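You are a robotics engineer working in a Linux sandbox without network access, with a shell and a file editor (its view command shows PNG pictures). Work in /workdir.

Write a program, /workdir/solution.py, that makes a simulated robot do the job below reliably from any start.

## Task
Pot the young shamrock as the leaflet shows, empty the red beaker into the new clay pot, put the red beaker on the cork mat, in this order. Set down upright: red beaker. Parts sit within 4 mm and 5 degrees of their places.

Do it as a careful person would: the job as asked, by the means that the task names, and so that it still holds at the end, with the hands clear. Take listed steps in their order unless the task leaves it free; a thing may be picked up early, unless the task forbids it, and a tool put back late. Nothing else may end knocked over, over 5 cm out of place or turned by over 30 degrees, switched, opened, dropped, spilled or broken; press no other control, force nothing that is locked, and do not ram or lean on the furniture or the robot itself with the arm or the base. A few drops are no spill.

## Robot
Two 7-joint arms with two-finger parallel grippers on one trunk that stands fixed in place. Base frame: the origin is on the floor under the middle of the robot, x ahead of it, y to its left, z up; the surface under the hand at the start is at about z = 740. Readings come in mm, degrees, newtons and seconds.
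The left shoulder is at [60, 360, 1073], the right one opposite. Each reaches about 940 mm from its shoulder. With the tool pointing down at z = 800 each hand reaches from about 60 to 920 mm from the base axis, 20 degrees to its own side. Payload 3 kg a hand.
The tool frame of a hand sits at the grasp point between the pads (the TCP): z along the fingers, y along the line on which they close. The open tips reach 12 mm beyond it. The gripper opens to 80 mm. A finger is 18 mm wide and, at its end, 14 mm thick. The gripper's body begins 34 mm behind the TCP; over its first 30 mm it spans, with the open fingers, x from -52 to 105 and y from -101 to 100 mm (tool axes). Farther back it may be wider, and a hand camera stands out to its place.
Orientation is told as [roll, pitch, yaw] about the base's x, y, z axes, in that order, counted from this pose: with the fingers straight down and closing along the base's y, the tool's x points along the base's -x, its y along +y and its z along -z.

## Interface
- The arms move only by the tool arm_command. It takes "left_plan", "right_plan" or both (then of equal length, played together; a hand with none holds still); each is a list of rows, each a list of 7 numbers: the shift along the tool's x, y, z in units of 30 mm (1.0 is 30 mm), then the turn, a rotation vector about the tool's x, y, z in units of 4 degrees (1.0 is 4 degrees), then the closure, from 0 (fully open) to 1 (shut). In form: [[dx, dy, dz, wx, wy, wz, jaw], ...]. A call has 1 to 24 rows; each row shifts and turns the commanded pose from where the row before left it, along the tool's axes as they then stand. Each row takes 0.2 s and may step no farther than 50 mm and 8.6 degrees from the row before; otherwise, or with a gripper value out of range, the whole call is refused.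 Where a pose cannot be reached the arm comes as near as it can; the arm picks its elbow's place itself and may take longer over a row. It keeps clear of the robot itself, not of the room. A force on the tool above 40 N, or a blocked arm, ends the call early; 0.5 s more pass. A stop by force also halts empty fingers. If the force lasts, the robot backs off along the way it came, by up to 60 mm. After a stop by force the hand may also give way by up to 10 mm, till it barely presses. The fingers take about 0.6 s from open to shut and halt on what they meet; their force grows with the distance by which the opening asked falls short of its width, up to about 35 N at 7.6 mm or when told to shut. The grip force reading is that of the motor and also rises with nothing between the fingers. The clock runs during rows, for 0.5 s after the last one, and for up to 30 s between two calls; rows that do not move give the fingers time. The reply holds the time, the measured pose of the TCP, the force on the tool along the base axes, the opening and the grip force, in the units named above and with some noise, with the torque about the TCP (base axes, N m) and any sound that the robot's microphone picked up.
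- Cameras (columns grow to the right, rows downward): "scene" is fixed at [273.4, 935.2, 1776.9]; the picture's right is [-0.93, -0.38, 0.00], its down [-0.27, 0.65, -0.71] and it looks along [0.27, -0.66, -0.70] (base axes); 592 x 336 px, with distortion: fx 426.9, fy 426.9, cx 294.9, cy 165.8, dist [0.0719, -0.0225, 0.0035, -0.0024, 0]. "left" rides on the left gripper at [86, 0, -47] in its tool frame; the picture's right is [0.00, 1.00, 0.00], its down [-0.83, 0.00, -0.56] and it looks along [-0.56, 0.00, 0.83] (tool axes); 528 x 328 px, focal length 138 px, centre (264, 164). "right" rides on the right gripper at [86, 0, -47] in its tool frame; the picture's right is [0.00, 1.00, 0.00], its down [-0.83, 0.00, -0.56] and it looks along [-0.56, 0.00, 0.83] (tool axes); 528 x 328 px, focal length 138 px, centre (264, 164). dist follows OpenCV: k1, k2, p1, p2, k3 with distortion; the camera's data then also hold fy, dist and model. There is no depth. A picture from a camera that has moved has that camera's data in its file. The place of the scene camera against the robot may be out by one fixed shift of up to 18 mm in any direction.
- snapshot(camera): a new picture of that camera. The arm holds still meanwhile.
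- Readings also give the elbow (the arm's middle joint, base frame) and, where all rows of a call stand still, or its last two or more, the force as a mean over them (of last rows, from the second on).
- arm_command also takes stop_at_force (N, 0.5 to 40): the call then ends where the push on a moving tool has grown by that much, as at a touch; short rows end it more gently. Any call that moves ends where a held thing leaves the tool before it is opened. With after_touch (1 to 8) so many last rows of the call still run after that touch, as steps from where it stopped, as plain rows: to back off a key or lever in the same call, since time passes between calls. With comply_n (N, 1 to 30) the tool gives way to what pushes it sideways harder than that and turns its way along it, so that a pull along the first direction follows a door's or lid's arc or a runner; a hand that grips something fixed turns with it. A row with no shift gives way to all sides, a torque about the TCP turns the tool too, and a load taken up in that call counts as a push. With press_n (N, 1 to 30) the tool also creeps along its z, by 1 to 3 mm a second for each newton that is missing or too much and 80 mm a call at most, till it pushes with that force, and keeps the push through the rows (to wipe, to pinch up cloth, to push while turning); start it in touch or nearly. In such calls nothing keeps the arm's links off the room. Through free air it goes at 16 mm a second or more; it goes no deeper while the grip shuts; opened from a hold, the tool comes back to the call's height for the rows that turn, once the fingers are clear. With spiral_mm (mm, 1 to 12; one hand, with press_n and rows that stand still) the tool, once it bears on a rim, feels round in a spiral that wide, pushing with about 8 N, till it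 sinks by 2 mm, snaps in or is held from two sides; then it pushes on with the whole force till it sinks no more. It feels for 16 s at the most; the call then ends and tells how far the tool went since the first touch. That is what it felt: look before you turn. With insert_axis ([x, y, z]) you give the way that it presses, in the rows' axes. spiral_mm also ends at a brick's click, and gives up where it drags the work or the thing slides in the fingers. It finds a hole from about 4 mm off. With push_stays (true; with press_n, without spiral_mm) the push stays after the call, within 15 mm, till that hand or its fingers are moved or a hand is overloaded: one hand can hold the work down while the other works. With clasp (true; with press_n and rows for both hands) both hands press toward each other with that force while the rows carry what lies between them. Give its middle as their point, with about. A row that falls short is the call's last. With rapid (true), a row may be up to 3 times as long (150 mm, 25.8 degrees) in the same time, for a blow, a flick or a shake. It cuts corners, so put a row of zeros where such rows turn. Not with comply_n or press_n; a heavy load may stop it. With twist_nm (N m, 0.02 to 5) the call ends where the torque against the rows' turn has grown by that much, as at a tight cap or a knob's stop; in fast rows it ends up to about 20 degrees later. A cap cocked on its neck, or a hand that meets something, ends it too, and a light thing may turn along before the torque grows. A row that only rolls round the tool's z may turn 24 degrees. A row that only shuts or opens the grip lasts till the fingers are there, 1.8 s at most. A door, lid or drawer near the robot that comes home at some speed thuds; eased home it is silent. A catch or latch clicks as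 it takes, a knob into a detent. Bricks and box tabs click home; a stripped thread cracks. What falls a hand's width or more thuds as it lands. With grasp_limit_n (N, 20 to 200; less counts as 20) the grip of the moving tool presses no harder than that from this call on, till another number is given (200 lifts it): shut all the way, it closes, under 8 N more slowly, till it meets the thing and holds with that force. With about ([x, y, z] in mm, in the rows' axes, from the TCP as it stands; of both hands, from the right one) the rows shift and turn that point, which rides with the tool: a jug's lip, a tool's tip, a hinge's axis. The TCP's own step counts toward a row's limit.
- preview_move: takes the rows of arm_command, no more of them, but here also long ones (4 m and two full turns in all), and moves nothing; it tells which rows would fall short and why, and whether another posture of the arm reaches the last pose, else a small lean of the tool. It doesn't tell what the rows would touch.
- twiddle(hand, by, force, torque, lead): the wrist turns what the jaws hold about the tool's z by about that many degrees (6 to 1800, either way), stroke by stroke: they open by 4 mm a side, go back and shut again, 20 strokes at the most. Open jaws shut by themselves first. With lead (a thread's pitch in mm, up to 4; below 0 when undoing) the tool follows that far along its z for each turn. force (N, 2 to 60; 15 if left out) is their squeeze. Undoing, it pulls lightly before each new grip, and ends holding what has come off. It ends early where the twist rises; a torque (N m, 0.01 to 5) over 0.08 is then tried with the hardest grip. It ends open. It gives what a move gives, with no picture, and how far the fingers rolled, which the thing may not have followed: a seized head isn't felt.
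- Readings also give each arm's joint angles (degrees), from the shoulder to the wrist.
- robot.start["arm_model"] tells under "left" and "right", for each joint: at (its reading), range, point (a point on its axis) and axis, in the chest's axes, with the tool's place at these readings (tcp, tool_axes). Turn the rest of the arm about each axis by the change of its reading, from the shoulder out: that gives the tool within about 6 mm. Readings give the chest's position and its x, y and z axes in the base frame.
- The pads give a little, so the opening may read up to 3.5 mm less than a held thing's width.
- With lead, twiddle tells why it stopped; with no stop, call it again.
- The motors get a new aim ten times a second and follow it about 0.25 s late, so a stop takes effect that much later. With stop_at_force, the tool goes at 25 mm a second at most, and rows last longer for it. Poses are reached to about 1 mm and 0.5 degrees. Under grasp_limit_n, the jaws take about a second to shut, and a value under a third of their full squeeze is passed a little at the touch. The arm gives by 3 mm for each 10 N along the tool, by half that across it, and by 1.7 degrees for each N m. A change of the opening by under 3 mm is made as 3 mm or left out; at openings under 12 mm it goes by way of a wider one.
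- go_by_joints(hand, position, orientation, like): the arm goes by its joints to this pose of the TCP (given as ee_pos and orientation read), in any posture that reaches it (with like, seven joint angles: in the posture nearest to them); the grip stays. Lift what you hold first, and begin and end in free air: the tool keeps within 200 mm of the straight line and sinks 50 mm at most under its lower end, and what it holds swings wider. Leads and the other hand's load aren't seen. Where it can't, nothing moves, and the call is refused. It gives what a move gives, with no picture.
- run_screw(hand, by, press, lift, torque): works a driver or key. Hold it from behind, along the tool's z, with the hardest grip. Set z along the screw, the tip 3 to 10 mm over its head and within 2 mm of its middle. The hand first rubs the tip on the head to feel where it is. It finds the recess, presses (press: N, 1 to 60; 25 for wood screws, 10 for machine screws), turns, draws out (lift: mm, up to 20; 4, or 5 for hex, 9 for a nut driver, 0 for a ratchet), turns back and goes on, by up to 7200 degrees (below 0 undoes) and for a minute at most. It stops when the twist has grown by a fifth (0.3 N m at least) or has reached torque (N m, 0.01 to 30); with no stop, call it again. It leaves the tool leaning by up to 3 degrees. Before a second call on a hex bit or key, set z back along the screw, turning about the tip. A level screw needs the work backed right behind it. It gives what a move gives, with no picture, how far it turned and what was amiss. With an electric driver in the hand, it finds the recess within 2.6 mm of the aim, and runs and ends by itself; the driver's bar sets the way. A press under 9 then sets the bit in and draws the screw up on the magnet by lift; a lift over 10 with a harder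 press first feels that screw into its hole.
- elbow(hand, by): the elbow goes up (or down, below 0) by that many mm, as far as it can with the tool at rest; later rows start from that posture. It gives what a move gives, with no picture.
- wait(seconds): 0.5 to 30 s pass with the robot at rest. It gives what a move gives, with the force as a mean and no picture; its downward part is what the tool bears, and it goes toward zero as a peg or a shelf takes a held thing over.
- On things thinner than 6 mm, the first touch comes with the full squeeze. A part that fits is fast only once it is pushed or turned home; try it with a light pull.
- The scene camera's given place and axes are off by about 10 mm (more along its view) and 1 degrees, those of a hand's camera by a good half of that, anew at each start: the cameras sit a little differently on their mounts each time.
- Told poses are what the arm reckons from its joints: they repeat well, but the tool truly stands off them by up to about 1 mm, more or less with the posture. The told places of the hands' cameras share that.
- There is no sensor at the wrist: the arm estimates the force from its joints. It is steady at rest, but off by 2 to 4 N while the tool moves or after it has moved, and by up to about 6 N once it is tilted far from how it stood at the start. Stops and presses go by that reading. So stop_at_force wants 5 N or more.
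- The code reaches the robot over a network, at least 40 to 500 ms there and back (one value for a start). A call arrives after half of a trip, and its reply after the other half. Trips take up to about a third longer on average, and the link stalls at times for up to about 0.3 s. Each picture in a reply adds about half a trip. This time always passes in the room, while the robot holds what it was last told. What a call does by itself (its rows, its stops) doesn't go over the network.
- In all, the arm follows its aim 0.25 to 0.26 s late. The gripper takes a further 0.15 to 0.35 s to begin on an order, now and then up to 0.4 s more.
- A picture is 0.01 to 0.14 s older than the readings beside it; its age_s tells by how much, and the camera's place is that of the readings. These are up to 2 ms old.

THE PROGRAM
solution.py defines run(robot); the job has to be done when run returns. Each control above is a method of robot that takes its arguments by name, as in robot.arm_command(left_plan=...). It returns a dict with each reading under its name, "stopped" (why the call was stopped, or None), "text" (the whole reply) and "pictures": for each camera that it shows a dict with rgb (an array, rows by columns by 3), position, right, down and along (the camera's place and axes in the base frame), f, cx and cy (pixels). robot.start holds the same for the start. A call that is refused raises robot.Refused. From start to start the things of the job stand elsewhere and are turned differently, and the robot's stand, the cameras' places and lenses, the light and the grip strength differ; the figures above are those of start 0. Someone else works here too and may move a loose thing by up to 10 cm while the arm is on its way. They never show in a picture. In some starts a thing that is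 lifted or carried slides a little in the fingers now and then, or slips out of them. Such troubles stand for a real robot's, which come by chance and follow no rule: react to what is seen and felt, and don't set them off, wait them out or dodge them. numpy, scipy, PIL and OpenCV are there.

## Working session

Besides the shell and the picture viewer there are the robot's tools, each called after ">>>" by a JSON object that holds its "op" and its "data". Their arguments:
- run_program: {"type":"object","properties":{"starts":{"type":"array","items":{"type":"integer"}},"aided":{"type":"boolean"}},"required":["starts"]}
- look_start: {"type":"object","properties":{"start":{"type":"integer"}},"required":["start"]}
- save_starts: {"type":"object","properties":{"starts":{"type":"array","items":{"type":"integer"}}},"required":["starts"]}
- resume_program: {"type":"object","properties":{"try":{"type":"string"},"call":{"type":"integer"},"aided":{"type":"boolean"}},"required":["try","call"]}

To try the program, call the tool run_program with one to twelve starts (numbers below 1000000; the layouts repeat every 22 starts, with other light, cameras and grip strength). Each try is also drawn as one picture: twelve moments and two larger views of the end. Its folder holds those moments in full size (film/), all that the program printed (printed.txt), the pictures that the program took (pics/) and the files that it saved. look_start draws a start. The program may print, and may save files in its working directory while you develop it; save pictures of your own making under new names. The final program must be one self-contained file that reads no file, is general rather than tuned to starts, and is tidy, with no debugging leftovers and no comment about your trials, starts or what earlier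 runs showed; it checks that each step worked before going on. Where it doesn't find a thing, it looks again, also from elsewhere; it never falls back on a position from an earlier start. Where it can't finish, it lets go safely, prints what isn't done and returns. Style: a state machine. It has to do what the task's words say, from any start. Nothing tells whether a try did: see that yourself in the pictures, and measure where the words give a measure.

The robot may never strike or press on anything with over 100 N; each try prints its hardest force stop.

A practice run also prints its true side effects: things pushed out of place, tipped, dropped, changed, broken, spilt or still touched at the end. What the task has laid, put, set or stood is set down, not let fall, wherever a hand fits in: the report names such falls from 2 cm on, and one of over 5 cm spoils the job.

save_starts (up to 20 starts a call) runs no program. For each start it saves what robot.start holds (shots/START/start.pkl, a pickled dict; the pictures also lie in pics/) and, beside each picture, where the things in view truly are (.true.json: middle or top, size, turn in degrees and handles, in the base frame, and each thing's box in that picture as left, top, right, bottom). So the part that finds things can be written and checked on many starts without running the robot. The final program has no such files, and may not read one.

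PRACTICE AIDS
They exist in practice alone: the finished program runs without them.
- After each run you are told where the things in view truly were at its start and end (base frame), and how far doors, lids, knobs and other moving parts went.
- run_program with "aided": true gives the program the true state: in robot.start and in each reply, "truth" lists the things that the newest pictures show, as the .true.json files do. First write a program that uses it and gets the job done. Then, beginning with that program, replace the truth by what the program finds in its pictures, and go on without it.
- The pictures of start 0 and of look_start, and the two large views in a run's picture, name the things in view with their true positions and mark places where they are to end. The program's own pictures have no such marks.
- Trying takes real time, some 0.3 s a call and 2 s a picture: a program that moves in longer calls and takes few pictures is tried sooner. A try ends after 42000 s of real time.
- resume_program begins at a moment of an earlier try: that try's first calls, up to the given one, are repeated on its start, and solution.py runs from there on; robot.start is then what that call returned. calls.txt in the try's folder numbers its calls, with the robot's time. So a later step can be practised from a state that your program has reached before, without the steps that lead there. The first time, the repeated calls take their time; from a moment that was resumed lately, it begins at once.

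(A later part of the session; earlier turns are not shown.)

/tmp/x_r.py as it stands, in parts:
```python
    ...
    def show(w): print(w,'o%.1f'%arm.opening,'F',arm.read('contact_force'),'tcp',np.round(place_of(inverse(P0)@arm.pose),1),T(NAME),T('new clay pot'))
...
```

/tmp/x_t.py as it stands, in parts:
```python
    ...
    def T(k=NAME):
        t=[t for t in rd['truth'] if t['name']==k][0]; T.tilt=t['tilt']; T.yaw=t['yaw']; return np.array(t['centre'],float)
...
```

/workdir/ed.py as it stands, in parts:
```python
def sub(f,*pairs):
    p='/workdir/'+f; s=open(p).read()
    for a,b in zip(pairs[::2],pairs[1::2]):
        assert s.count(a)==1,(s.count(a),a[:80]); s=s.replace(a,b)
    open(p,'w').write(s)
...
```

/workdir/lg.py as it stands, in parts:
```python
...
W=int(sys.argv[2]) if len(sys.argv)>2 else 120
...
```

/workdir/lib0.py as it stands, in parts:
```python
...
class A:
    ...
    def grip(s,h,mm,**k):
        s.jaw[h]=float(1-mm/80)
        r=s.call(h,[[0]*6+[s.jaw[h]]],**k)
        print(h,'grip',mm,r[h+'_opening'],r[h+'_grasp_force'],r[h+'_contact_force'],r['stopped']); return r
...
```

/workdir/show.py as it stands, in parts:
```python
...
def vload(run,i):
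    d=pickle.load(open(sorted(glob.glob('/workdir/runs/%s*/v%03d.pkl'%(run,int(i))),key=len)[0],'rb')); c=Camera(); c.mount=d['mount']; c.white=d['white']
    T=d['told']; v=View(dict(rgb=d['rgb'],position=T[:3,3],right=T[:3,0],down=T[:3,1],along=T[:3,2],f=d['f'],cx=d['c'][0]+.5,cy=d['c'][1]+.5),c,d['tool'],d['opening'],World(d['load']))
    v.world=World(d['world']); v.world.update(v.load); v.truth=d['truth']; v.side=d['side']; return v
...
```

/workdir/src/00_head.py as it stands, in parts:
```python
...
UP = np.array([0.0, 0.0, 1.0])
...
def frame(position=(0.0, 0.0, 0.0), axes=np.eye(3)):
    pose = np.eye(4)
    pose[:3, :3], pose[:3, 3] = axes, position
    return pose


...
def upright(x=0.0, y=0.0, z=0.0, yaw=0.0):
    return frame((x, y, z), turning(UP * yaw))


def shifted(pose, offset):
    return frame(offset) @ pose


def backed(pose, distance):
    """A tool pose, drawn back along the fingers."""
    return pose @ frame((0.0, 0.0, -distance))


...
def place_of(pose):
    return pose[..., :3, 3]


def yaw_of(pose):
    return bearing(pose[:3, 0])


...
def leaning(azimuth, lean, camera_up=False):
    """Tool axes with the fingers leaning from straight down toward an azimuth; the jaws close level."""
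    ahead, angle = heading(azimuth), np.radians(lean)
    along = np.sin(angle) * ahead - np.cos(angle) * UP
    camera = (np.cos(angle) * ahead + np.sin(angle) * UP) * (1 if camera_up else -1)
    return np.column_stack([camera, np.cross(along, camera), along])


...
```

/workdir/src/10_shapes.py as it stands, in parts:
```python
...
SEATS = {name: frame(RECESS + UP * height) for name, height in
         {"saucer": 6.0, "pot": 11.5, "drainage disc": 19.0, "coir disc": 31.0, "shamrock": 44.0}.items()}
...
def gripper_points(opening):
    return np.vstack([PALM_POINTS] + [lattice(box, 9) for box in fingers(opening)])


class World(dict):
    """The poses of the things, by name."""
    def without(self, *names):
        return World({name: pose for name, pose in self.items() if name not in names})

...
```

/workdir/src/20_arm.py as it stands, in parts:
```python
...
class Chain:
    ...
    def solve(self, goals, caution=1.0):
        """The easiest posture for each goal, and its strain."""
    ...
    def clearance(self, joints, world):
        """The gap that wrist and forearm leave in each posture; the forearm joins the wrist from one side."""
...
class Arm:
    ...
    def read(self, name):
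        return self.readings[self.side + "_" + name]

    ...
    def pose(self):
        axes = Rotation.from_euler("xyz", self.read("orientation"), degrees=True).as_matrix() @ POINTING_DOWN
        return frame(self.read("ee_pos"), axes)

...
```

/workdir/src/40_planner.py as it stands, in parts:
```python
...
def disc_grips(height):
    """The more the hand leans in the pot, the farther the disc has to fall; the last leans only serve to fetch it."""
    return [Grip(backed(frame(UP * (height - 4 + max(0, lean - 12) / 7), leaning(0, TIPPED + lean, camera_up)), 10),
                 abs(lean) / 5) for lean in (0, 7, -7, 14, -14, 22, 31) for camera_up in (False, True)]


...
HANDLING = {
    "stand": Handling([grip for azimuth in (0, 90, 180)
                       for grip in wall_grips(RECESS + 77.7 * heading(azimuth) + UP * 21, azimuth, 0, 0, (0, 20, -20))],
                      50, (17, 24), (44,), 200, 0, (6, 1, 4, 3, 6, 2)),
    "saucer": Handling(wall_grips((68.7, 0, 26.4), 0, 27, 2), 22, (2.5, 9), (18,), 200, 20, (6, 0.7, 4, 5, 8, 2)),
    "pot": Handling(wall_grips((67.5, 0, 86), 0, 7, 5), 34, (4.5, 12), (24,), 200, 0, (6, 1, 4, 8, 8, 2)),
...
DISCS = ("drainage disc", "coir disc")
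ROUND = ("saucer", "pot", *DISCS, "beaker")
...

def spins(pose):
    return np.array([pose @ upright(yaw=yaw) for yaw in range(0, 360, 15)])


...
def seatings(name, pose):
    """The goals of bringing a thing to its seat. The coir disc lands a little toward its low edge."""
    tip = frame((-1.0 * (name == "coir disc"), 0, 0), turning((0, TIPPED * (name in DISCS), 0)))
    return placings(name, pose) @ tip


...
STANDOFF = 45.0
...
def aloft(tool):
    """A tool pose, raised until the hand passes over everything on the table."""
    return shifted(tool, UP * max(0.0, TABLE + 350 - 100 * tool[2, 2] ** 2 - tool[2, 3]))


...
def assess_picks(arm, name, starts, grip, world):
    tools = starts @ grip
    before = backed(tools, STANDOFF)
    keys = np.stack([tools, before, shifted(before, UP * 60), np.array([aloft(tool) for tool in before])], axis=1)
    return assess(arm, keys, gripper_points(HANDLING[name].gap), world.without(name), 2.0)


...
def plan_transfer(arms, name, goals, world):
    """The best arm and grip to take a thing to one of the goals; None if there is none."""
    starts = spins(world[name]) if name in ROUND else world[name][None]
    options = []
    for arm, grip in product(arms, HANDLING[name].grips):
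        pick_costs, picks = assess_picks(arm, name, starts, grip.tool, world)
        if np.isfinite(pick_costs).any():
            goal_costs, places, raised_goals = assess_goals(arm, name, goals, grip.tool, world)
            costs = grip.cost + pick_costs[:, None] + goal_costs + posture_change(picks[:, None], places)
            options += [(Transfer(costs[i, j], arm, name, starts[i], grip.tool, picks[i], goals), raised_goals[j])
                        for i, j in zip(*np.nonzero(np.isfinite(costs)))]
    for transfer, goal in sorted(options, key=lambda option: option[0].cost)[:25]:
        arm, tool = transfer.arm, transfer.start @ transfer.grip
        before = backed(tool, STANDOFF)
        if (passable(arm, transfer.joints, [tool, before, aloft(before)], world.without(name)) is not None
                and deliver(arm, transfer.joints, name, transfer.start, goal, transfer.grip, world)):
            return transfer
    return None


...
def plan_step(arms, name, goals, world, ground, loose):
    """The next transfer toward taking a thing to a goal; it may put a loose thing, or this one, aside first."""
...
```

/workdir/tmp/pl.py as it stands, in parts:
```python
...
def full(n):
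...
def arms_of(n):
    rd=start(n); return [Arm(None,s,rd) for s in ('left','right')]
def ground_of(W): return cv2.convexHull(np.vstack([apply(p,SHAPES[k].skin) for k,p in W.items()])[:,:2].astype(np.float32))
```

```bash
cd /workdir; cat /tmp/pl.py /tmp/pl2.py /tmp/pl1.py; cat build.sh; cat debug_tail.py; cat lg.py
```

```text
import glob,sys,time,os; sys.path.insert(0,'/workdir')
for m in sorted(glob.glob('/workdir/src/*.py')): exec(open(m).read())
from tools import *
KEY={'drain':'drainage disc','coir':'coir disc','plant':'shamrock'}
def layout(n):
    W=World()
    for k,t in truth(n).items():
        if k in NAMES:
            k=KEY.get(NAMES[k],NAMES[k]); P=upright(t['centre'][0],t['centre'][1],t['foot_top_z'][0],t['yaw'])
            W[k]=P@frame((0,-96.5,0)) if k=='leaflet' else P
    W['block']=shifted(W['label'],-7*UP)
    return W
import pickle
for f in surveys():
    n=int(f.split('start')[1].split('/')[0])%22
EXTRA={}
if os.path.exists('/workdir/tmp/extra.pkl'): EXTRA=pickle.load(open('/workdir/tmp/extra.pkl','rb'))
else:
    for f in surveys():
        n=int(f.split('start')[1].split('/')[0])%22; T=true_of(pickle.load(open(f,'rb')))
        EXTRA[n]={k:T[k] for k in ('mat','leaflet') if k in T}
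    pickle.dump(EXTRA,open('/workdir/tmp/extra.pkl','wb'))
def full(n):
    W=layout(n)
    for k,t in EXTRA.get(n,{}).items():
        P=upright(t['centre'][0],t['centre'][1],740,t['yaw']); W[k]=P@frame((0,-96.5,0)) if k=='leaflet' else P
    W.setdefault('leaflet',upright(max(925,max(p[0,3]+SHAPES[k].radius*.8 for k,p in W.items() if abs(p[1,3])<250)+20),0,740,-90))
    if 'mat' not in W:
        for y in range(-380,-600,-10):
            if W.distance(np.array([[620,y,750.]]),200,table=False)[0]>90: break
        W['mat']=upright(620,y,740,0)
    return W
def arms_of(n):
    rd=start(n); return [Arm(None,s,rd) for s in ('left','right')]
def ground_of(W): return cv2.convexHull(np.vstack([apply(p,SHAPES[k].skin) for k,p in W.items()])[:,:2].astype(np.float32))
exec(open('/tmp/pl.py').read())
exec(open('/workdir/show.py').read().split("if __name__")[0].split('from tools')[1].split('\n',1)[1])
v=vload('085_start8',sorted(glob.glob('/workdir/runs/085_start8/v*.pkl'))[-1][-7:-4]); W=v.world; arms=arms_of(8); G=ground_of(full(8)); n='coir disc'
print({k:place_of(p)[:2].round() for k,p in W.items()})
for a in arms:
    for i,g in enumerate(HANDLING[n].grips):
        print(a.side,i,assess_picks(a,n,spins(W[n]),g.tool,W)[0].min().round(1),assess_picks(a,n,spins(W[n]),g.tool,W.without('shamrock'))[0].min().round(1),end=' ')
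        c,_,gl=assess_goals(a,n,seatings(n,W['stand']@SEATS[n]),g.tool,W); print(c.min().round(1),gl[c.argmin(),0,2,3]-771)
print()
for a in arms:
  for i in (6,7,10,11,12,13):
    g=HANDLING[n].grips[i]; tools=spins(W[n])@g.tool; before=backed(tools,STANDOFF); Wn=W.without(n)
    keys=np.stack([tools, before, shifted(before, UP * 60), np.array([aloft(t) for t in before])], axis=1)
    q,st=a.chain.solve(keys.reshape(-1,4,4)); st=st.reshape(-1,4); cl=a.chain.clearance(q,Wn).reshape(-1,4); gp=Wn.clearance(keys.reshape(-1,4,4),gripper_points(78)).reshape(-1,4); q=np.degrees(q).reshape(-1,4,7)
    for k in range(24):
        if np.isfinite(st[k,:3]).any() and k%2==0: print(a.side,i,k*15,st[k].round(1),cl[k].round(),gp[k].round(),q[k,:,3].round())
exec(open('/tmp/pl.py').read())
for n in map(int,sys.argv[1:]):
    W=full(n); arms=arms_of(n); G=ground_of(W); s='%d '%n; t0=time.time()
    if not workable(arms,W,W['stand']):
        T=plan_stand(arms,W,G)
        if T: g=T.goals[0,0]; s+='STAND %s %.0fmm %.0fdeg '%(T.arm.side[0],*apart(g,W['stand'])); W['stand']=g
        else: s+='STAND NONE '
        s+='(%.0fs) '%(time.time()-t0)
    todo=list(SEATS)+['soil','beaker']
    for i,name in enumerate(todo):
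        t0=time.time(); thing='beaker' if name=='soil' else name
        goal=W['stand']@SEATS[name] if name in SEATS else shifted(W['mat'],UP*5.6)
        goals=pourings(W) if name=='soil' else seatings(name,goal)
        s+=name[:4]+':'
        for _ in range(6):
            T=plan_step(arms,thing,goals,W,G,[k for k in todo[i:][::-1] if k not in('soil','label')])
            if not T: s+='NONE'; break
            gi=[k for k,g in enumerate(HANDLING[T.name].grips) if np.allclose(g.tool,T.grip)]
            s+='%s%d=%.0f'%(T.arm.side[0],gi[0],T.cost)
            if T.goals is goals:
                if name=='soil':
                    c,q,_=assess_goals(T.arm,'beaker',goals,T.grip,W); c+=posture_change(q,T.joints)
                    k=next(k for k in np.argsort(c) if deliver(T.arm,T.joints,'beaker',T.start,goals[k],T.grip,W)); s+=str(POURS[k]).replace(' ','')
                break
            W[T.name]=T.goals[0,0]; s+='[%s>%d,%d]'%(T.name[:2],*place_of(W[T.name])[:2])
        s+=' '+('(%.0fs) '%(time.time()-t0) if time.time()-t0>8 else '')
        if name!='soil': W[name]=goal
    print(s,flush=True)
#!/bin/bash
# build.sh [debug [extra tail]]
cd /workdir; cat src/*.py > solution.py
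[ -n "$1" ] && cat debug_tail.py >> solution.py
[ -n "$2" ] && cat "$2" >> solution.py
python3 -m py_compile solution.py && wc -l solution.py


import pickle as _pk, traceback as _tb, time as _time
_NAMES={'wooden pot stand':'stand','yellow name label':'label','glazed saucer':'saucer','new clay pot':'pot','drainage disc':'drainage disc','coir disc':'coir disc','young shamrock':'shamrock','red beaker':'beaker','cork mat':'mat','little label block':'block','leaflet':'leaflet'}
class _Spy:
    def __init__(s,r):
        s.r=r; s.start=r.start; s.Refused=r.Refused; s.T={}; s.U={}; s.t=0; s.job=None; s.f=open('log.txt','w'); s.n=0; s.views=0; s.take(r.start,'start',{})
    def log(s,*a): print('%5.1f #%d'%(s.t,s.n),*a,file=s.f,flush=True)
    def take(s,rep,what,kw):
        s.t=rep.get('time_s',s.t); j=s.job
        if rep.get('stopped'): s.log('   STOP',what,str(rep['stopped'])[:90])
        txt=rep.get('text','')
        for line in txt.split('\n'):
            if any(w in line.lower() for w in ('sound','heard','short','spiral','felt')): s.log('   TEXT',line[:5],line[line.find('can:')+4:][:110] if 'can:' in line else line[:160],np.round(rep.get(j.arm.side+'_joint angles',0)) if j and j.arm else '')
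        for t in rep.get('truth') or []:
            k=_NAMES.get(t['name'])
            if 'tuft' in t['name']: s.U[t['name'][:3]]=t
            if not k or 'centre' not in t: continue
            o=s.T.get(k); s.T[k]=t
            if o and j and not (j.name==k and j.arm and j.arm.closure==1):
                d=np.subtract(t['centre'],o['centre'])
                if np.linalg.norm(d[:2])>2.5: s.log('   MOVED',k,o['centre'],d,'yaw',t['yaw']-o['yaw'],'tilt',t['tilt'],what,'tcp',np.round(place_of(j.arm.pose)-o['centre']) if j.arm else '', '->',np.round(np.subtract(rep.get(j.arm.side+'_ee_pos',(0,0,0)),o['centre'])) if j.arm else '')
    def __getattr__(s,n):
        f=getattr(s.r,n)
        def g(**k):
            s.n+=1
            try: rep=f(**k)
            except s.Refused as e: s.log('   REFUSED',n,str(e)[:150]); raise
            s.take(rep,n,k); return rep
        return g
    def err(s,k,P):
        t=s.T.get(k)
        if not t or P is None: return '?'
        h={'shamrock':23,'leaflet':0}.get(k,SHAPES[k].height/2); d=apply(P,UP[None]*h)[0]-t['centre']
        per={'stand':360,'mat':90,'label':360,'shamrock':360}.get(k)
        return 'e(%.1f,%.1f,%.1f'%tuple(d)+(' y%.0f'%((yaw_of(P)-t['yaw']+per/2)%per-per/2) if per else '')+(' t%.0f/%d'%(tilt_of(P),t['tilt']) if t['tilt'] or tilt_of(P)>.5 else '')+')'
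    def miss(s,k):
        if k not in s.T or 'stand' not in s.T: return ''
        b=s.T['mat' if k=='beaker' else 'stand']; t=s.T[k]; P=upright(*b['centre'][:2],740,b['yaw'])@SEATS.get(k,np.eye(4))
        return 'TRUEMISS (%.1f,%.1f) z%d tilt%d'%(*((t['centre']-place_of(P))@P[:3,:3])[:2],t['foot_top_z'][0],t['tilt'])
def run(robot):
    S=_Spy(robot); job=S.job=Job(S); G=globals(); last={}
    def wrapf(n):
        f=G[n]
        def g(*a,**k):
            r=f(*a,**k); last[n]=r; return r
        G[n]=g
    for n in ('fit','fit_foliage','search','measure','fit_holes'): wrapf(n)
    def F(k,w='measure'):
        r=last.get('fit',{}).get(k) if w=='fit' else last.get(w); return 's%.2f/%d %s'%(r.support,r.count,S.err(k,r.pose)) if r else ''
    def wrap(n,after):
        f=getattr(job,n)
        def g(*a,**k):
            t0=_time.process_time(); r=f(*a,**k); m=after(r,*a)
            if m is not None: S.log(n,m,'(%.0fs cpu)'%(_time.process_time()-t0) if n=='choose' else '')
            return r
        g.__name__=n; setattr(job,n,g)
    def looked(v,arm):
        S.views+=1
        if SAVE: _pk.dump(dict(rgb=v.rgb.astype(np.uint8),told=v.told,f=v.focal,c=v.centre,tool=v.tool,opening=v.opening,joints=arm.joints,load=dict(v.load),mount=v.camera.mount,white=v.camera.white,side=arm.side,world=dict(job.world),truth=dict(S.T)),open('v%03d.pkl'%S.views,'wb'))
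    wrap('look',looked)
    nm=lambda r:getattr(r,'__name__',r)
    wrap('survey',lambda r:' '.join(k[:4]+S.err(k,p) for k,p in job.world.items() if k!='leaflet')+' mounts %s'%[np.round(place_of(c.mount),1).tolist() for c in job.cameras.values()])
    wrap('choose',lambda r:r and '== %s: %s %s grip%d cost%.0f %s'%(job.todo[0],job.name,job.arm.side,[np.allclose(g.tool,job.transfer.grip) for g in HANDLING[job.name].grips].index(True),job.transfer.cost,'' if job.asides is None else 'ASIDE %s'%np.round(place_of(job.asides[0,0]))))
    for n in ('approach','carry','divert','pour','recover'): wrap(n,lambda r:'-> '+nm(r) if nm(r) in('recover','divert','choose') else None)
    def slid():
        t=S.T.get(job.name); n=inverse(job.transfer.grip); h={'shamrock':23}.get(job.name,SHAPES[job.name].height/2)
        return np.round(apply(inverse(job.arm.pose),np.array([t['centre']]))[0]-apply(n,UP[None]*h)[0],1) if t else ''
    wrap('grasp',lambda r:'open %.1f -> %s intool %s'%(job.arm.opening,nm(r),slid()))
    wrap('set_down',lambda r:'-> %s goal z%.0f %s'%(nm(r),job.delivery.goal[0,2,3],S.miss(job.name)))
    wrap('judge',lambda r:job.name and '%s %s todo %d %s'%(job.name,S.miss(job.name),len(job.todo),job.flaws or ''))
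    wrap('confirm',lambda r,k,v:'v%d %s %s %s'%(S.views,k,r,F(k))) 
    wrap('weigh_up',lambda r,v:'v%d %s o%.1f prior%s %s'%(S.views,r,v.opening,S.err(job.name,v.load[job.name]),F(job.name)))
    wrap('examine',lambda r,k,*a:'v%d %s %s '%(S.views,k,bool(r))+('%.2f %s'%(last['fit_foliage'].support,S.err(k,last['fit_foliage'].pose)) if k=='shamrock' and 'fit_foliage' in last else F(k)))
    wrap('find',lambda r,k,*a:None if r and job.ground is None else 'v%d %s %s %.2f %s'%(S.views,k,r,last['search'][1],F(k,'fit_holes' if k[0]=='d' else 'fit')))
    wrap('seek',lambda r,k:'v%d %s %s %s'%(S.views,k,bool(r),S.err(k,job.world.get(k))))
    wrap('watch',lambda r,v:'v%d doubted %s'%(S.views,job.doubted) if job.doubted else None)
    wrap('travel',lambda r,*a:None if r else 'FAILED')
    pour=job.pour
    def poured():
        G_=pourings(job.world); k_=np.abs(G_-job.delivery.goal)[:,:,:2].sum(axis=(1,2,3)).argmin(); R=apply(job.delivery.goal[-1],ring(29,140)); az=bearing(R[R[:,2].argmin()]-place_of(job.world['pot'])); S.log('POUR',POURS[k_],'az %.0f plant-rel %.0f'%(az,(az-S.T['shamrock']['yaw'])%360),S.err('pot',job.world['pot']),S.err('beaker',job.arm.pose@job.held),S.miss('shamrock')); return pour()
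    job.pour=poured
    rel=job.release
    def release():
        k=job.name
        if not job.holding() or not job.delivery: return rel()
        cen=lambda:np.array(S.T[k]['centre'],float)
        g=place_of(job.delivery.goal[0])+UP*{'shamrock':23}.get(k,SHAPES[k].height/2); a=cen(); t=S.T[k]['tilt']; o=job.arm.opening; P=job.arm.pose; rel(); b=cen()
        y=unit((job.delivery.goal[0] if k in DISCS else P)[:3,1]*(1,1,0))*(-1 if k in DISCS else 1); ax=np.column_stack([np.cross(UP,y),y,UP])
        S.log('REL',k[:4],'g%d'%[np.allclose(x.tool,job.transfer.grip) for x in HANDLING[k].grips].index(True),'o%.1f t%d'%(o,t),*np.round((a-g)@ax,1),'>',*np.round((b-g)@ax,1))
    job.release=release
    HOOK(job,S)
    try: job.run()
    except Exception: S.log(_tb.format_exc()); print(_tb.format_exc()[-300:])
    if not job.todo and AFTER:
        pot=place_of(job.world['pot'])
        for d in ((0,0,290),(-110,-90,250),(-110,90,250)): job.look_from(pot+d,pot+UP*40)
        job.park(job.arm)
    S.log('END todo',job.todo,job.flaws,' '.join(k[:4]+' '+S.miss(k)[9:] for k in list(SEATS)+['beaker']))
SAVE=AFTER=True
def HOOK(job,S): pass
# lg.py runprefix [width]: one short block a run; repeated kinds of lines are counted
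import sys,re,glob
W=int(sys.argv[2]) if len(sys.argv)>2 else 120
for d in sorted(glob.glob('/workdir/runs/%s*'%sys.argv[1]),key=lambda d:(d.split('_start')[0],int(d.split('start')[-1]))):
    seen={}; out=[]; steps=[]; end=''
    for l in open(d+'/log.txt'):
        l=re.sub(r'^ *[0-9.]+ ','',l.rstrip()); l=re.sub(r' +',' ',l).replace('TRUEMISS ','').replace(' tilt0','').replace(' disc','').replace('-0.0','0').replace('.0,',',').replace('.0)',')').replace('.0]',']')
        if re.search(r'confirm .* True|weigh_up v\d+ True|examine .* True|changed by as much|set_down -> check|grasp open .* carry|survey|judge|REL |SETTLE|seek v\d+ (stand|mat) True|find v\d+ \S+ True|approach -> recover',l): continue
        m=re.match(r'#\d+ choose == (\w+): (\w+) (\w)\w+ grip(\d+) cost(\d+) (ASIDE)?',l)
        if m: steps.append('%s%s%s%s'%(m[2][:3],m[3].upper(),m[4],'*' if m[6] else '')); continue
        if ' END ' in l: end=re.sub(r' z\d+','',l.split('END todo')[1]).replace(' [] []',''); continue
        if ' POUR ' in l: steps.append('pour@'+l.split('plant-rel ')[1].split()[0]); continue
        l=re.sub(r'STOP arm_command stopped in row \d+ \(\w+ hand\): (the held thing left).*',r'\1',l); l=re.sub(r'\[[^]]*\] (\[[^]]*\]) yaw \S+',r'\1',l) if 'MOVED' in l else l
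        k=re.sub(r'[-\d.]+|\[.*|e\(.*','',l)
        if k in seen: seen[k][1]+=1
        else: seen[k]=[l.replace('arm_command ','')[:W],1]; out.append(seen[k])
    print('###',d.split('/')[-1],' '.join(steps))
    for l,n in out: print(l+(' x%d'%n if n>1 else ''))
    print('END',end[:200])
```

```bash
cd /workdir; cat > /tmp/pl3.py <<'E'
exec(open('/tmp/pl.py').read())
exec(open('/workdir/show.py').read().split("if __name__")[0].split('from tools')[1].split('\n',1)[1])
v=vload('085_start8',sorted(glob.glob('/workdir/runs/085_start8/v*.pkl'))[-1][-7:-4]); W=World(v.world); arms=arms_of(8); G=ground_of(full(8)); n='coir disc'
print({k:place_of(p)[:2].round() for k,p in W.items()})
print({k:place_of(p)[:2].round() for k,p in full(8).items()})
goals=seatings(n,W['stand']@SEATS[n])
for _ in range(4):
    t0=time.time(); T=plan_step(arms,n,goals,W,G,['beaker','shamrock','coir disc'])
    print(T and (T.name,T.arm.side,T.cost,place_of(T.goals[0,0]).round(),[np.allclose(g.tool,T.grip) for g in HANDLING[T.name].grips].index(True)),time.time()-t0)
    if not T or T.goals is goals: break
    W[T.name]=T.goals[0,0]
E
python3 /tmp/pl3.py; python3 lg.py 085_start8
```

```text
{'saucer': array([660., -74.]), 'pot': array([658., -75.]), 'beaker': array([ 704., -257.]), 'stand': array([644., -74.]), 'mat': array([ 731., -480.]), 'shamrock': array([ 900., -129.]), 'block': array([ 608., -264.]), 'label': array([ 608., -264.]), 'leaflet': array([984., -87.]), 'coir disc': array([857., -25.]), 'drainage disc': array([659., -75.])}
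{'stand': array([644., -73.]), 'label': array([ 609., -264.]), 'saucer': array([855., 298.]), 'pot': array([633., 181.]), 'drainage disc': array([805.,  76.]), 'coir disc': array([857., -25.]), 'shamrock': array([ 901., -130.]), 'beaker': array([ 705., -257.]), 'block': array([ 609., -264.]), 'mat': array([ 732., -480.]), 'leaflet': array([974., -71.])}
('shamrock', 'right', np.float64(16.07230726325399), array([740., 200., 740.]), 6) 4.906965732574463
('beaker', 'right', np.float64(4.660618001395746), array([ 720., -340.,  740.]), 0) 6.447103977203369
('shamrock', 'left', np.float64(8.555242234187334), array([700., 240., 740.]), 4) 6.682567834854126
None 6.154463052749634
### 085_start8 sauL1 potL1 draL0
END  ['coir', 'shamrock', 'label', 'soil', 'beaker'] [] sauc (0.5,-1) pot (1.5,-0.9) drai (1.4,1.1) coir (-55.4,195.2) sham (48,242.8) labe (192.1,59.2) beak (-221.1,39.4)
```

```bash
cd /workdir; cat > /tmp/pl4.py <<'E'
exec(open('/tmp/pl.py').read())
exec(open('/workdir/show.py').read().split("if __name__")[0].split('from tools')[1].split('\n',1)[1])
v=vload('085_start8',sorted(glob.glob('/workdir/runs/085_start8/v*.pkl'))[-1][-7:-4]); W=World(v.world); arms=arms_of(8); G=ground_of(full(8)); n='coir disc'
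print(np.degrees(arms[0].chain.low).round(),np.degrees(arms[0].chain.high).round())
for wo in ((),('shamrock',),('shamrock','pot','saucer')):
  print(wo)
  Wn=W.without(n,*wo)
  for a in arms:
    for lean in (20,25,30,35,40,45):
      for up in (False,True):
        g=backed(frame(UP*(9+max(0,lean-21)/7),leaning(0,lean,up)),10)
        tools=np.array([W[n]@upright(yaw=y-yaw_of(W[n])) for y in range(-90,91,10)])@g; before=backed(tools,STANDOFF)
        keys=np.stack([tools, before, shifted(before, UP * 60), np.array([aloft(t) for t in before])], axis=1)
        q,st=a.chain.solve(keys.reshape(-1,4,4)); st=st.reshape(-1,4); cl=a.chain.clearance(q,Wn).reshape(-1,4); gp=Wn.clearance(keys.reshape(-1,4,4),gripper_points(78)).reshape(-1,4); q=np.degrees(q).reshape(-1,4,7)
        ok=np.isfinite(st).all(1)
        print(a.side,lean,up,' '.join('%d:(%.0f c%.0f g%.0f)'%(k*10-90,st[k].max(),cl[k].min(),gp[k].min()) for k in np.flatnonzero(ok)))
E
python3 /tmp/pl4.py | grep ':\|^(\|^\['
```

```text
[-164.  -99. -164.    6. -164.  -33. -209.] [164.  99. 164. 174. 164. 179. 119.]
()
left 40 False -10:(5 c13 g-16)
left 40 True -10:(5 c13 g4)
left 45 False -50:(5 c24 g-26) 0:(6 c-8 g-26)
left 45 True 0:(6 c-8 g4)
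right 25 False 10:(3 c8 g-14) 20:(2 c14 g-28) 30:(3 c18 g-32) 40:(4 c18 g-33)
right 25 True 10:(3 c8 g-14) 20:(3 c14 g-28) 30:(3 c17 g-32) 40:(7 c18 g-33)
right 30 False -10:(4 c-12 g-10) 0:(2 c-10 g-10) 10:(2 c0 g-11) 20:(2 c5 g-25) 30:(2 c12 g-32) 40:(2 c8 g-35) 50:(2 c9 g-38)
right 30 True -10:(4 c-12 g4) 0:(2 c-10 g3) 10:(2 c0 g-11) 20:(2 c5 g-25) 30:(2 c2 g-32)
right 35 False -10:(2 c-21 g-10) 0:(2 c-8 g-10) 10:(3 c-3 g-10) 40:(2 c9 g-35) 50:(2 c10 g-38) 60:(2 c7 g-38)
right 35 True -10:(2 c-22 g4) 0:(2 c-8 g4) 10:(3 c-3 g-8)
right 40 False -20:(3 c-39 g-16) -10:(2 c-15 g-16) 0:(2 c-9 g-16) 50:(2 c7 g-36) 60:(2 c6 g-37)
right 40 True -20:(3 c-39 g-3) -10:(2 c-16 g4) 0:(2 c-9 g4)
right 45 False -20:(2 c-54 g-26) -10:(2 c-14 g-26) 0:(3 c-20 g-26) 50:(2 c7 g-36) 60:(2 c5 g-37) 70:(4 c5 g-35)
right 45 True -20:(2 c-36 g-2) -10:(2 c-14 g-2) 0:(3 c-20 g4) 60:(2 c5 g-37) 70:(5 c5 g-35)
('shamrock',)
left 40 False -10:(5 c13 g-16)
left 40 True -10:(5 c13 g4)
left 45 False -50:(5 c24 g-26) 0:(6 c-8 g-26)
left 45 True 0:(6 c-8 g4)
right 25 False 10:(3 c8 g-4) 20:(2 c14 g-4) 30:(3 c18 g-4) 40:(4 c18 g1)
right 25 True 10:(3 c8 g4) 20:(3 c14 g4) 30:(3 c17 g4) 40:(7 c18 g4)
right 30 False -10:(4 c-12 g-10) 0:(2 c-10 g-10) 10:(2 c0 g-10) 20:(2 c5 g-10) 30:(2 c12 g-6) 40:(2 c8 g-3) 50:(2 c9 g4)
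right 30 True -10:(4 c-12 g4) 0:(2 c-10 g4) 10:(2 c0 g4) 20:(2 c5 g4) 30:(2 c2 g4)
right 35 False -10:(2 c-21 g-10) 0:(2 c-8 g-10) 10:(3 c-3 g-10) 40:(2 c9 g-8) 50:(2 c10 g-5) 60:(2 c7 g-5)
right 35 True -10:(2 c-22 g4) 0:(2 c-8 g4) 10:(3 c-3 g4)
right 40 False -20:(3 c-39 g-16) -10:(2 c-15 g-16) 0:(2 c-9 g-16) 50:(2 c7 g-16) 60:(2 c6 g-16)
right 40 True -20:(3 c-39 g-3) -10:(2 c-16 g4) 0:(2 c-9 g4)
right 45 False -20:(2 c-54 g-26) -10:(2 c-14 g-26) 0:(3 c-20 g-26) 50:(2 c7 g-26) 60:(2 c5 g-26) 70:(4 c5 g-26)
right 45 True -20:(2 c-36 g-2) -10:(2 c-14 g-2) 0:(3 c-20 g4) 60:(2 c5 g-3) 70:(5 c5 g-3)
('shamrock', 'pot', 'saucer')
left 40 False -10:(5 c25 g-16)
left 40 True -10:(5 c25 g4)
left 45 False -50:(5 c25 g-26) 0:(6 c25 g-26)
left 45 True 0:(6 c25 g5)
right 25 False 10:(3 c25 g-4) 20:(2 c25 g-4) 30:(3 c25 g-4) 40:(4 c25 g1)
right 25 True 10:(3 c25 g4) 20:(3 c25 g4) 30:(3 c25 g4) 40:(7 c25 g4)
right 30 False -10:(4 c25 g-10) 0:(2 c25 g-10) 10:(2 c25 g-10) 20:(2 c25 g-10) 30:(2 c25 g-6) 40:(2 c25 g-3) 50:(2 c25 g4)
right 30 True -10:(4 c25 g4) 0:(2 c25 g4) 10:(2 c25 g4) 20:(2 c25 g4) 30:(2 c25 g4)
right 35 False -10:(2 c25 g-10) 0:(2 c25 g-10) 10:(3 c25 g-10) 40:(2 c25 g-8) 50:(2 c25 g-5) 60:(2 c25 g-5)
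right 35 True -10:(2 c25 g4) 0:(2 c25 g4) 10:(3 c25 g4)
right 40 False -20:(3 c25 g-16) -10:(2 c25 g-16) 0:(2 c25 g-16) 50:(2 c25 g-16) 60:(2 c25 g-16)
right 40 True -20:(3 c25 g4) -10:(2 c25 g4) 0:(2 c25 g4)
right 45 False -20:(2 c22 g-26) -10:(2 c23 g-26) 0:(3 c17 g-26) 50:(2 c23 g-26) 60:(2 c20 g-26) 70:(4 c18 g-26)
right 45 True -20:(2 c25 g5) -10:(2 c23 g5) 0:(3 c17 g5) 60:(2 c20 g5) 70:(5 c18 g5)
```

```bash
cd /workdir; cat ed.py; python3 - <<'E'
from ed import *
sub('40_planner.py','''def spins(pose):
    return np.array([pose @ upright(yaw=yaw) for yaw in range(0, 360, 15)])
''','''def spins(pose, step=15):
    return np.array([pose @ upright(yaw=yaw) for yaw in range(0, 360, step)])


def aspects(name, pose):
    """The poses that a thing may be said to have: a round one has many."""
    return spins(pose, 6 if name in DISCS else 15) if name in ROUND else pose[None]
''','''    starts = spins(world[name]) if name in ROUND else world[name][None]
    options = []''','''    starts, options = aspects(name, world[name]), []''','''    starts = spins(world[name]) if name in ROUND else world[name][None]
    return any(np.isfinite(assess_picks(arm, name, starts, grip.tool, world)[0]).any()''','''    return any(np.isfinite(assess_picks(arm, name, aspects(name, world[name]), grip.tool, world)[0]).any()''',
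'(0, 7, -7, 14, -14, 22, 31)','(0, 7, -7, 14, -14, 19, 25, 31)')
E
python3 /tmp/pl3.py
```

```text
def sub(f,*pairs):
    p='/workdir/'+f; s=open(p).read()
    for a,b in zip(pairs[::2],pairs[1::2]):
        assert s.count(a)==1,(s.count(a),a[:80]); s=s.replace(a,b)
    open(p,'w').write(s)
def method(f,name,new):
    import re
    p='/workdir/'+f; s=open(p).read()
    m=list(re.finditer(r'^( *)def %s\(.*?(?=^\1(?:def |@|# |class |[A-Z_]+ = )|^\S|\Z)'%name,s,re.S|re.M)); assert len(m)==1,(name,len(m))
    old=m[0].group(0); tail=old[len(old.rstrip('\n')):]
    open(p,'w').write(s[:m[0].start()]+(new.strip('\n')+tail if new else '')+s[m[0].end():])
{'saucer': array([660., -74.]), 'pot': array([658., -75.]), 'beaker': array([ 704., -257.]), 'stand': array([644., -74.]), 'mat': array([ 731., -480.]), 'shamrock': array([ 900., -129.]), 'block': array([ 608., -264.]), 'label': array([ 608., -264.]), 'leaflet': array([984., -87.]), 'coir disc': array([857., -25.]), 'drainage disc': array([659., -75.])}
{'stand': array([644., -73.]), 'label': array([ 609., -264.]), 'saucer': array([855., 298.]), 'pot': array([633., 181.]), 'drainage disc': array([805.,  76.]), 'coir disc': array([857., -25.]), 'shamrock': array([ 901., -130.]), 'beaker': array([ 705., -257.]), 'block': array([ 609., -264.]), 'mat': array([ 732., -480.]), 'leaflet': array([974., -71.])}
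('shamrock', 'right', np.float64(16.07230726325399), array([740., 200., 740.]), 6) 4.177936553955078
('beaker', 'right', np.float64(4.660618001395746), array([ 720., -340.,  740.]), 0) 5.648947477340698
('shamrock', 'left', np.float64(8.555242234187334), array([700., 240., 740.]), 4) 5.569640159606934
None 5.457775592803955Traceback (most recent call last):
  File "<stdin>", line 2, in <module>
  File "/workdir/ed.py", line 2, in sub
    p='/workdir/'+f; s=open(p).read()
                       ~~~~^^^
FileNotFoundError: [Errno 2] No such file or directory: '/workdir/40_planner.py'
```

```bash
cd /workdir; python3 - <<'E'
from ed import *
sub('src/40_planner.py','''def spins(pose):
    return np.array([pose @ upright(yaw=yaw) for yaw in range(0, 360, 15)])
''','''def spins(pose, step=15):
    return np.array([pose @ upright(yaw=yaw) for yaw in range(0, 360, step)])


def aspects(name, pose):
    """The poses that a thing may be said to have: a round one has many."""
    return spins(pose, 6 if name in DISCS else 15) if name in ROUND else pose[None]
''','''    starts = spins(world[name]) if name in ROUND else world[name][None]
    options = []''','''    starts, options = aspects(name, world[name]), []''','''    starts = spins(world[name]) if name in ROUND else world[name][None]
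    return any(np.isfinite(assess_picks(arm, name, starts, grip.tool, world)[0]).any()''','''    return any(np.isfinite(assess_picks(arm, name, aspects(name, world[name]), grip.tool, world)[0]).any()''',
'(0, 7, -7, 14, -14, 22, 31)','(0, 7, -7, 14, -14, 19, 25, 31)')
E
python3 /tmp/pl3.py
```

```text
{'saucer': array([660., -74.]), 'pot': array([658., -75.]), 'beaker': array([ 704., -257.]), 'stand': array([644., -74.]), 'mat': array([ 731., -480.]), 'shamrock': array([ 900., -129.]), 'block': array([ 608., -264.]), 'label': array([ 608., -264.]), 'leaflet': array([984., -87.]), 'coir disc': array([857., -25.]), 'drainage disc': array([659., -75.])}
{'stand': array([644., -73.]), 'label': array([ 609., -264.]), 'saucer': array([855., 298.]), 'pot': array([633., 181.]), 'drainage disc': array([805.,  76.]), 'coir disc': array([857., -25.]), 'shamrock': array([ 901., -130.]), 'beaker': array([ 705., -257.]), 'block': array([ 609., -264.]), 'mat': array([ 732., -480.]), 'leaflet': array([974., -71.])}
('shamrock', 'right', np.float64(16.07230726325399), array([740., 200., 740.]), 6) 12.532557249069214
('coir disc', 'right', np.float64(12.521246850925712), array([580., 140., 740.]), 11) 31.20408058166504
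('coir disc', 'right', np.float64(6.009165624837593), array([660., -74., 771.]), 1) 5.117191791534424
```

```bash
cd /workdir; ./build.sh debug
```

```text
1683 solution.py
```

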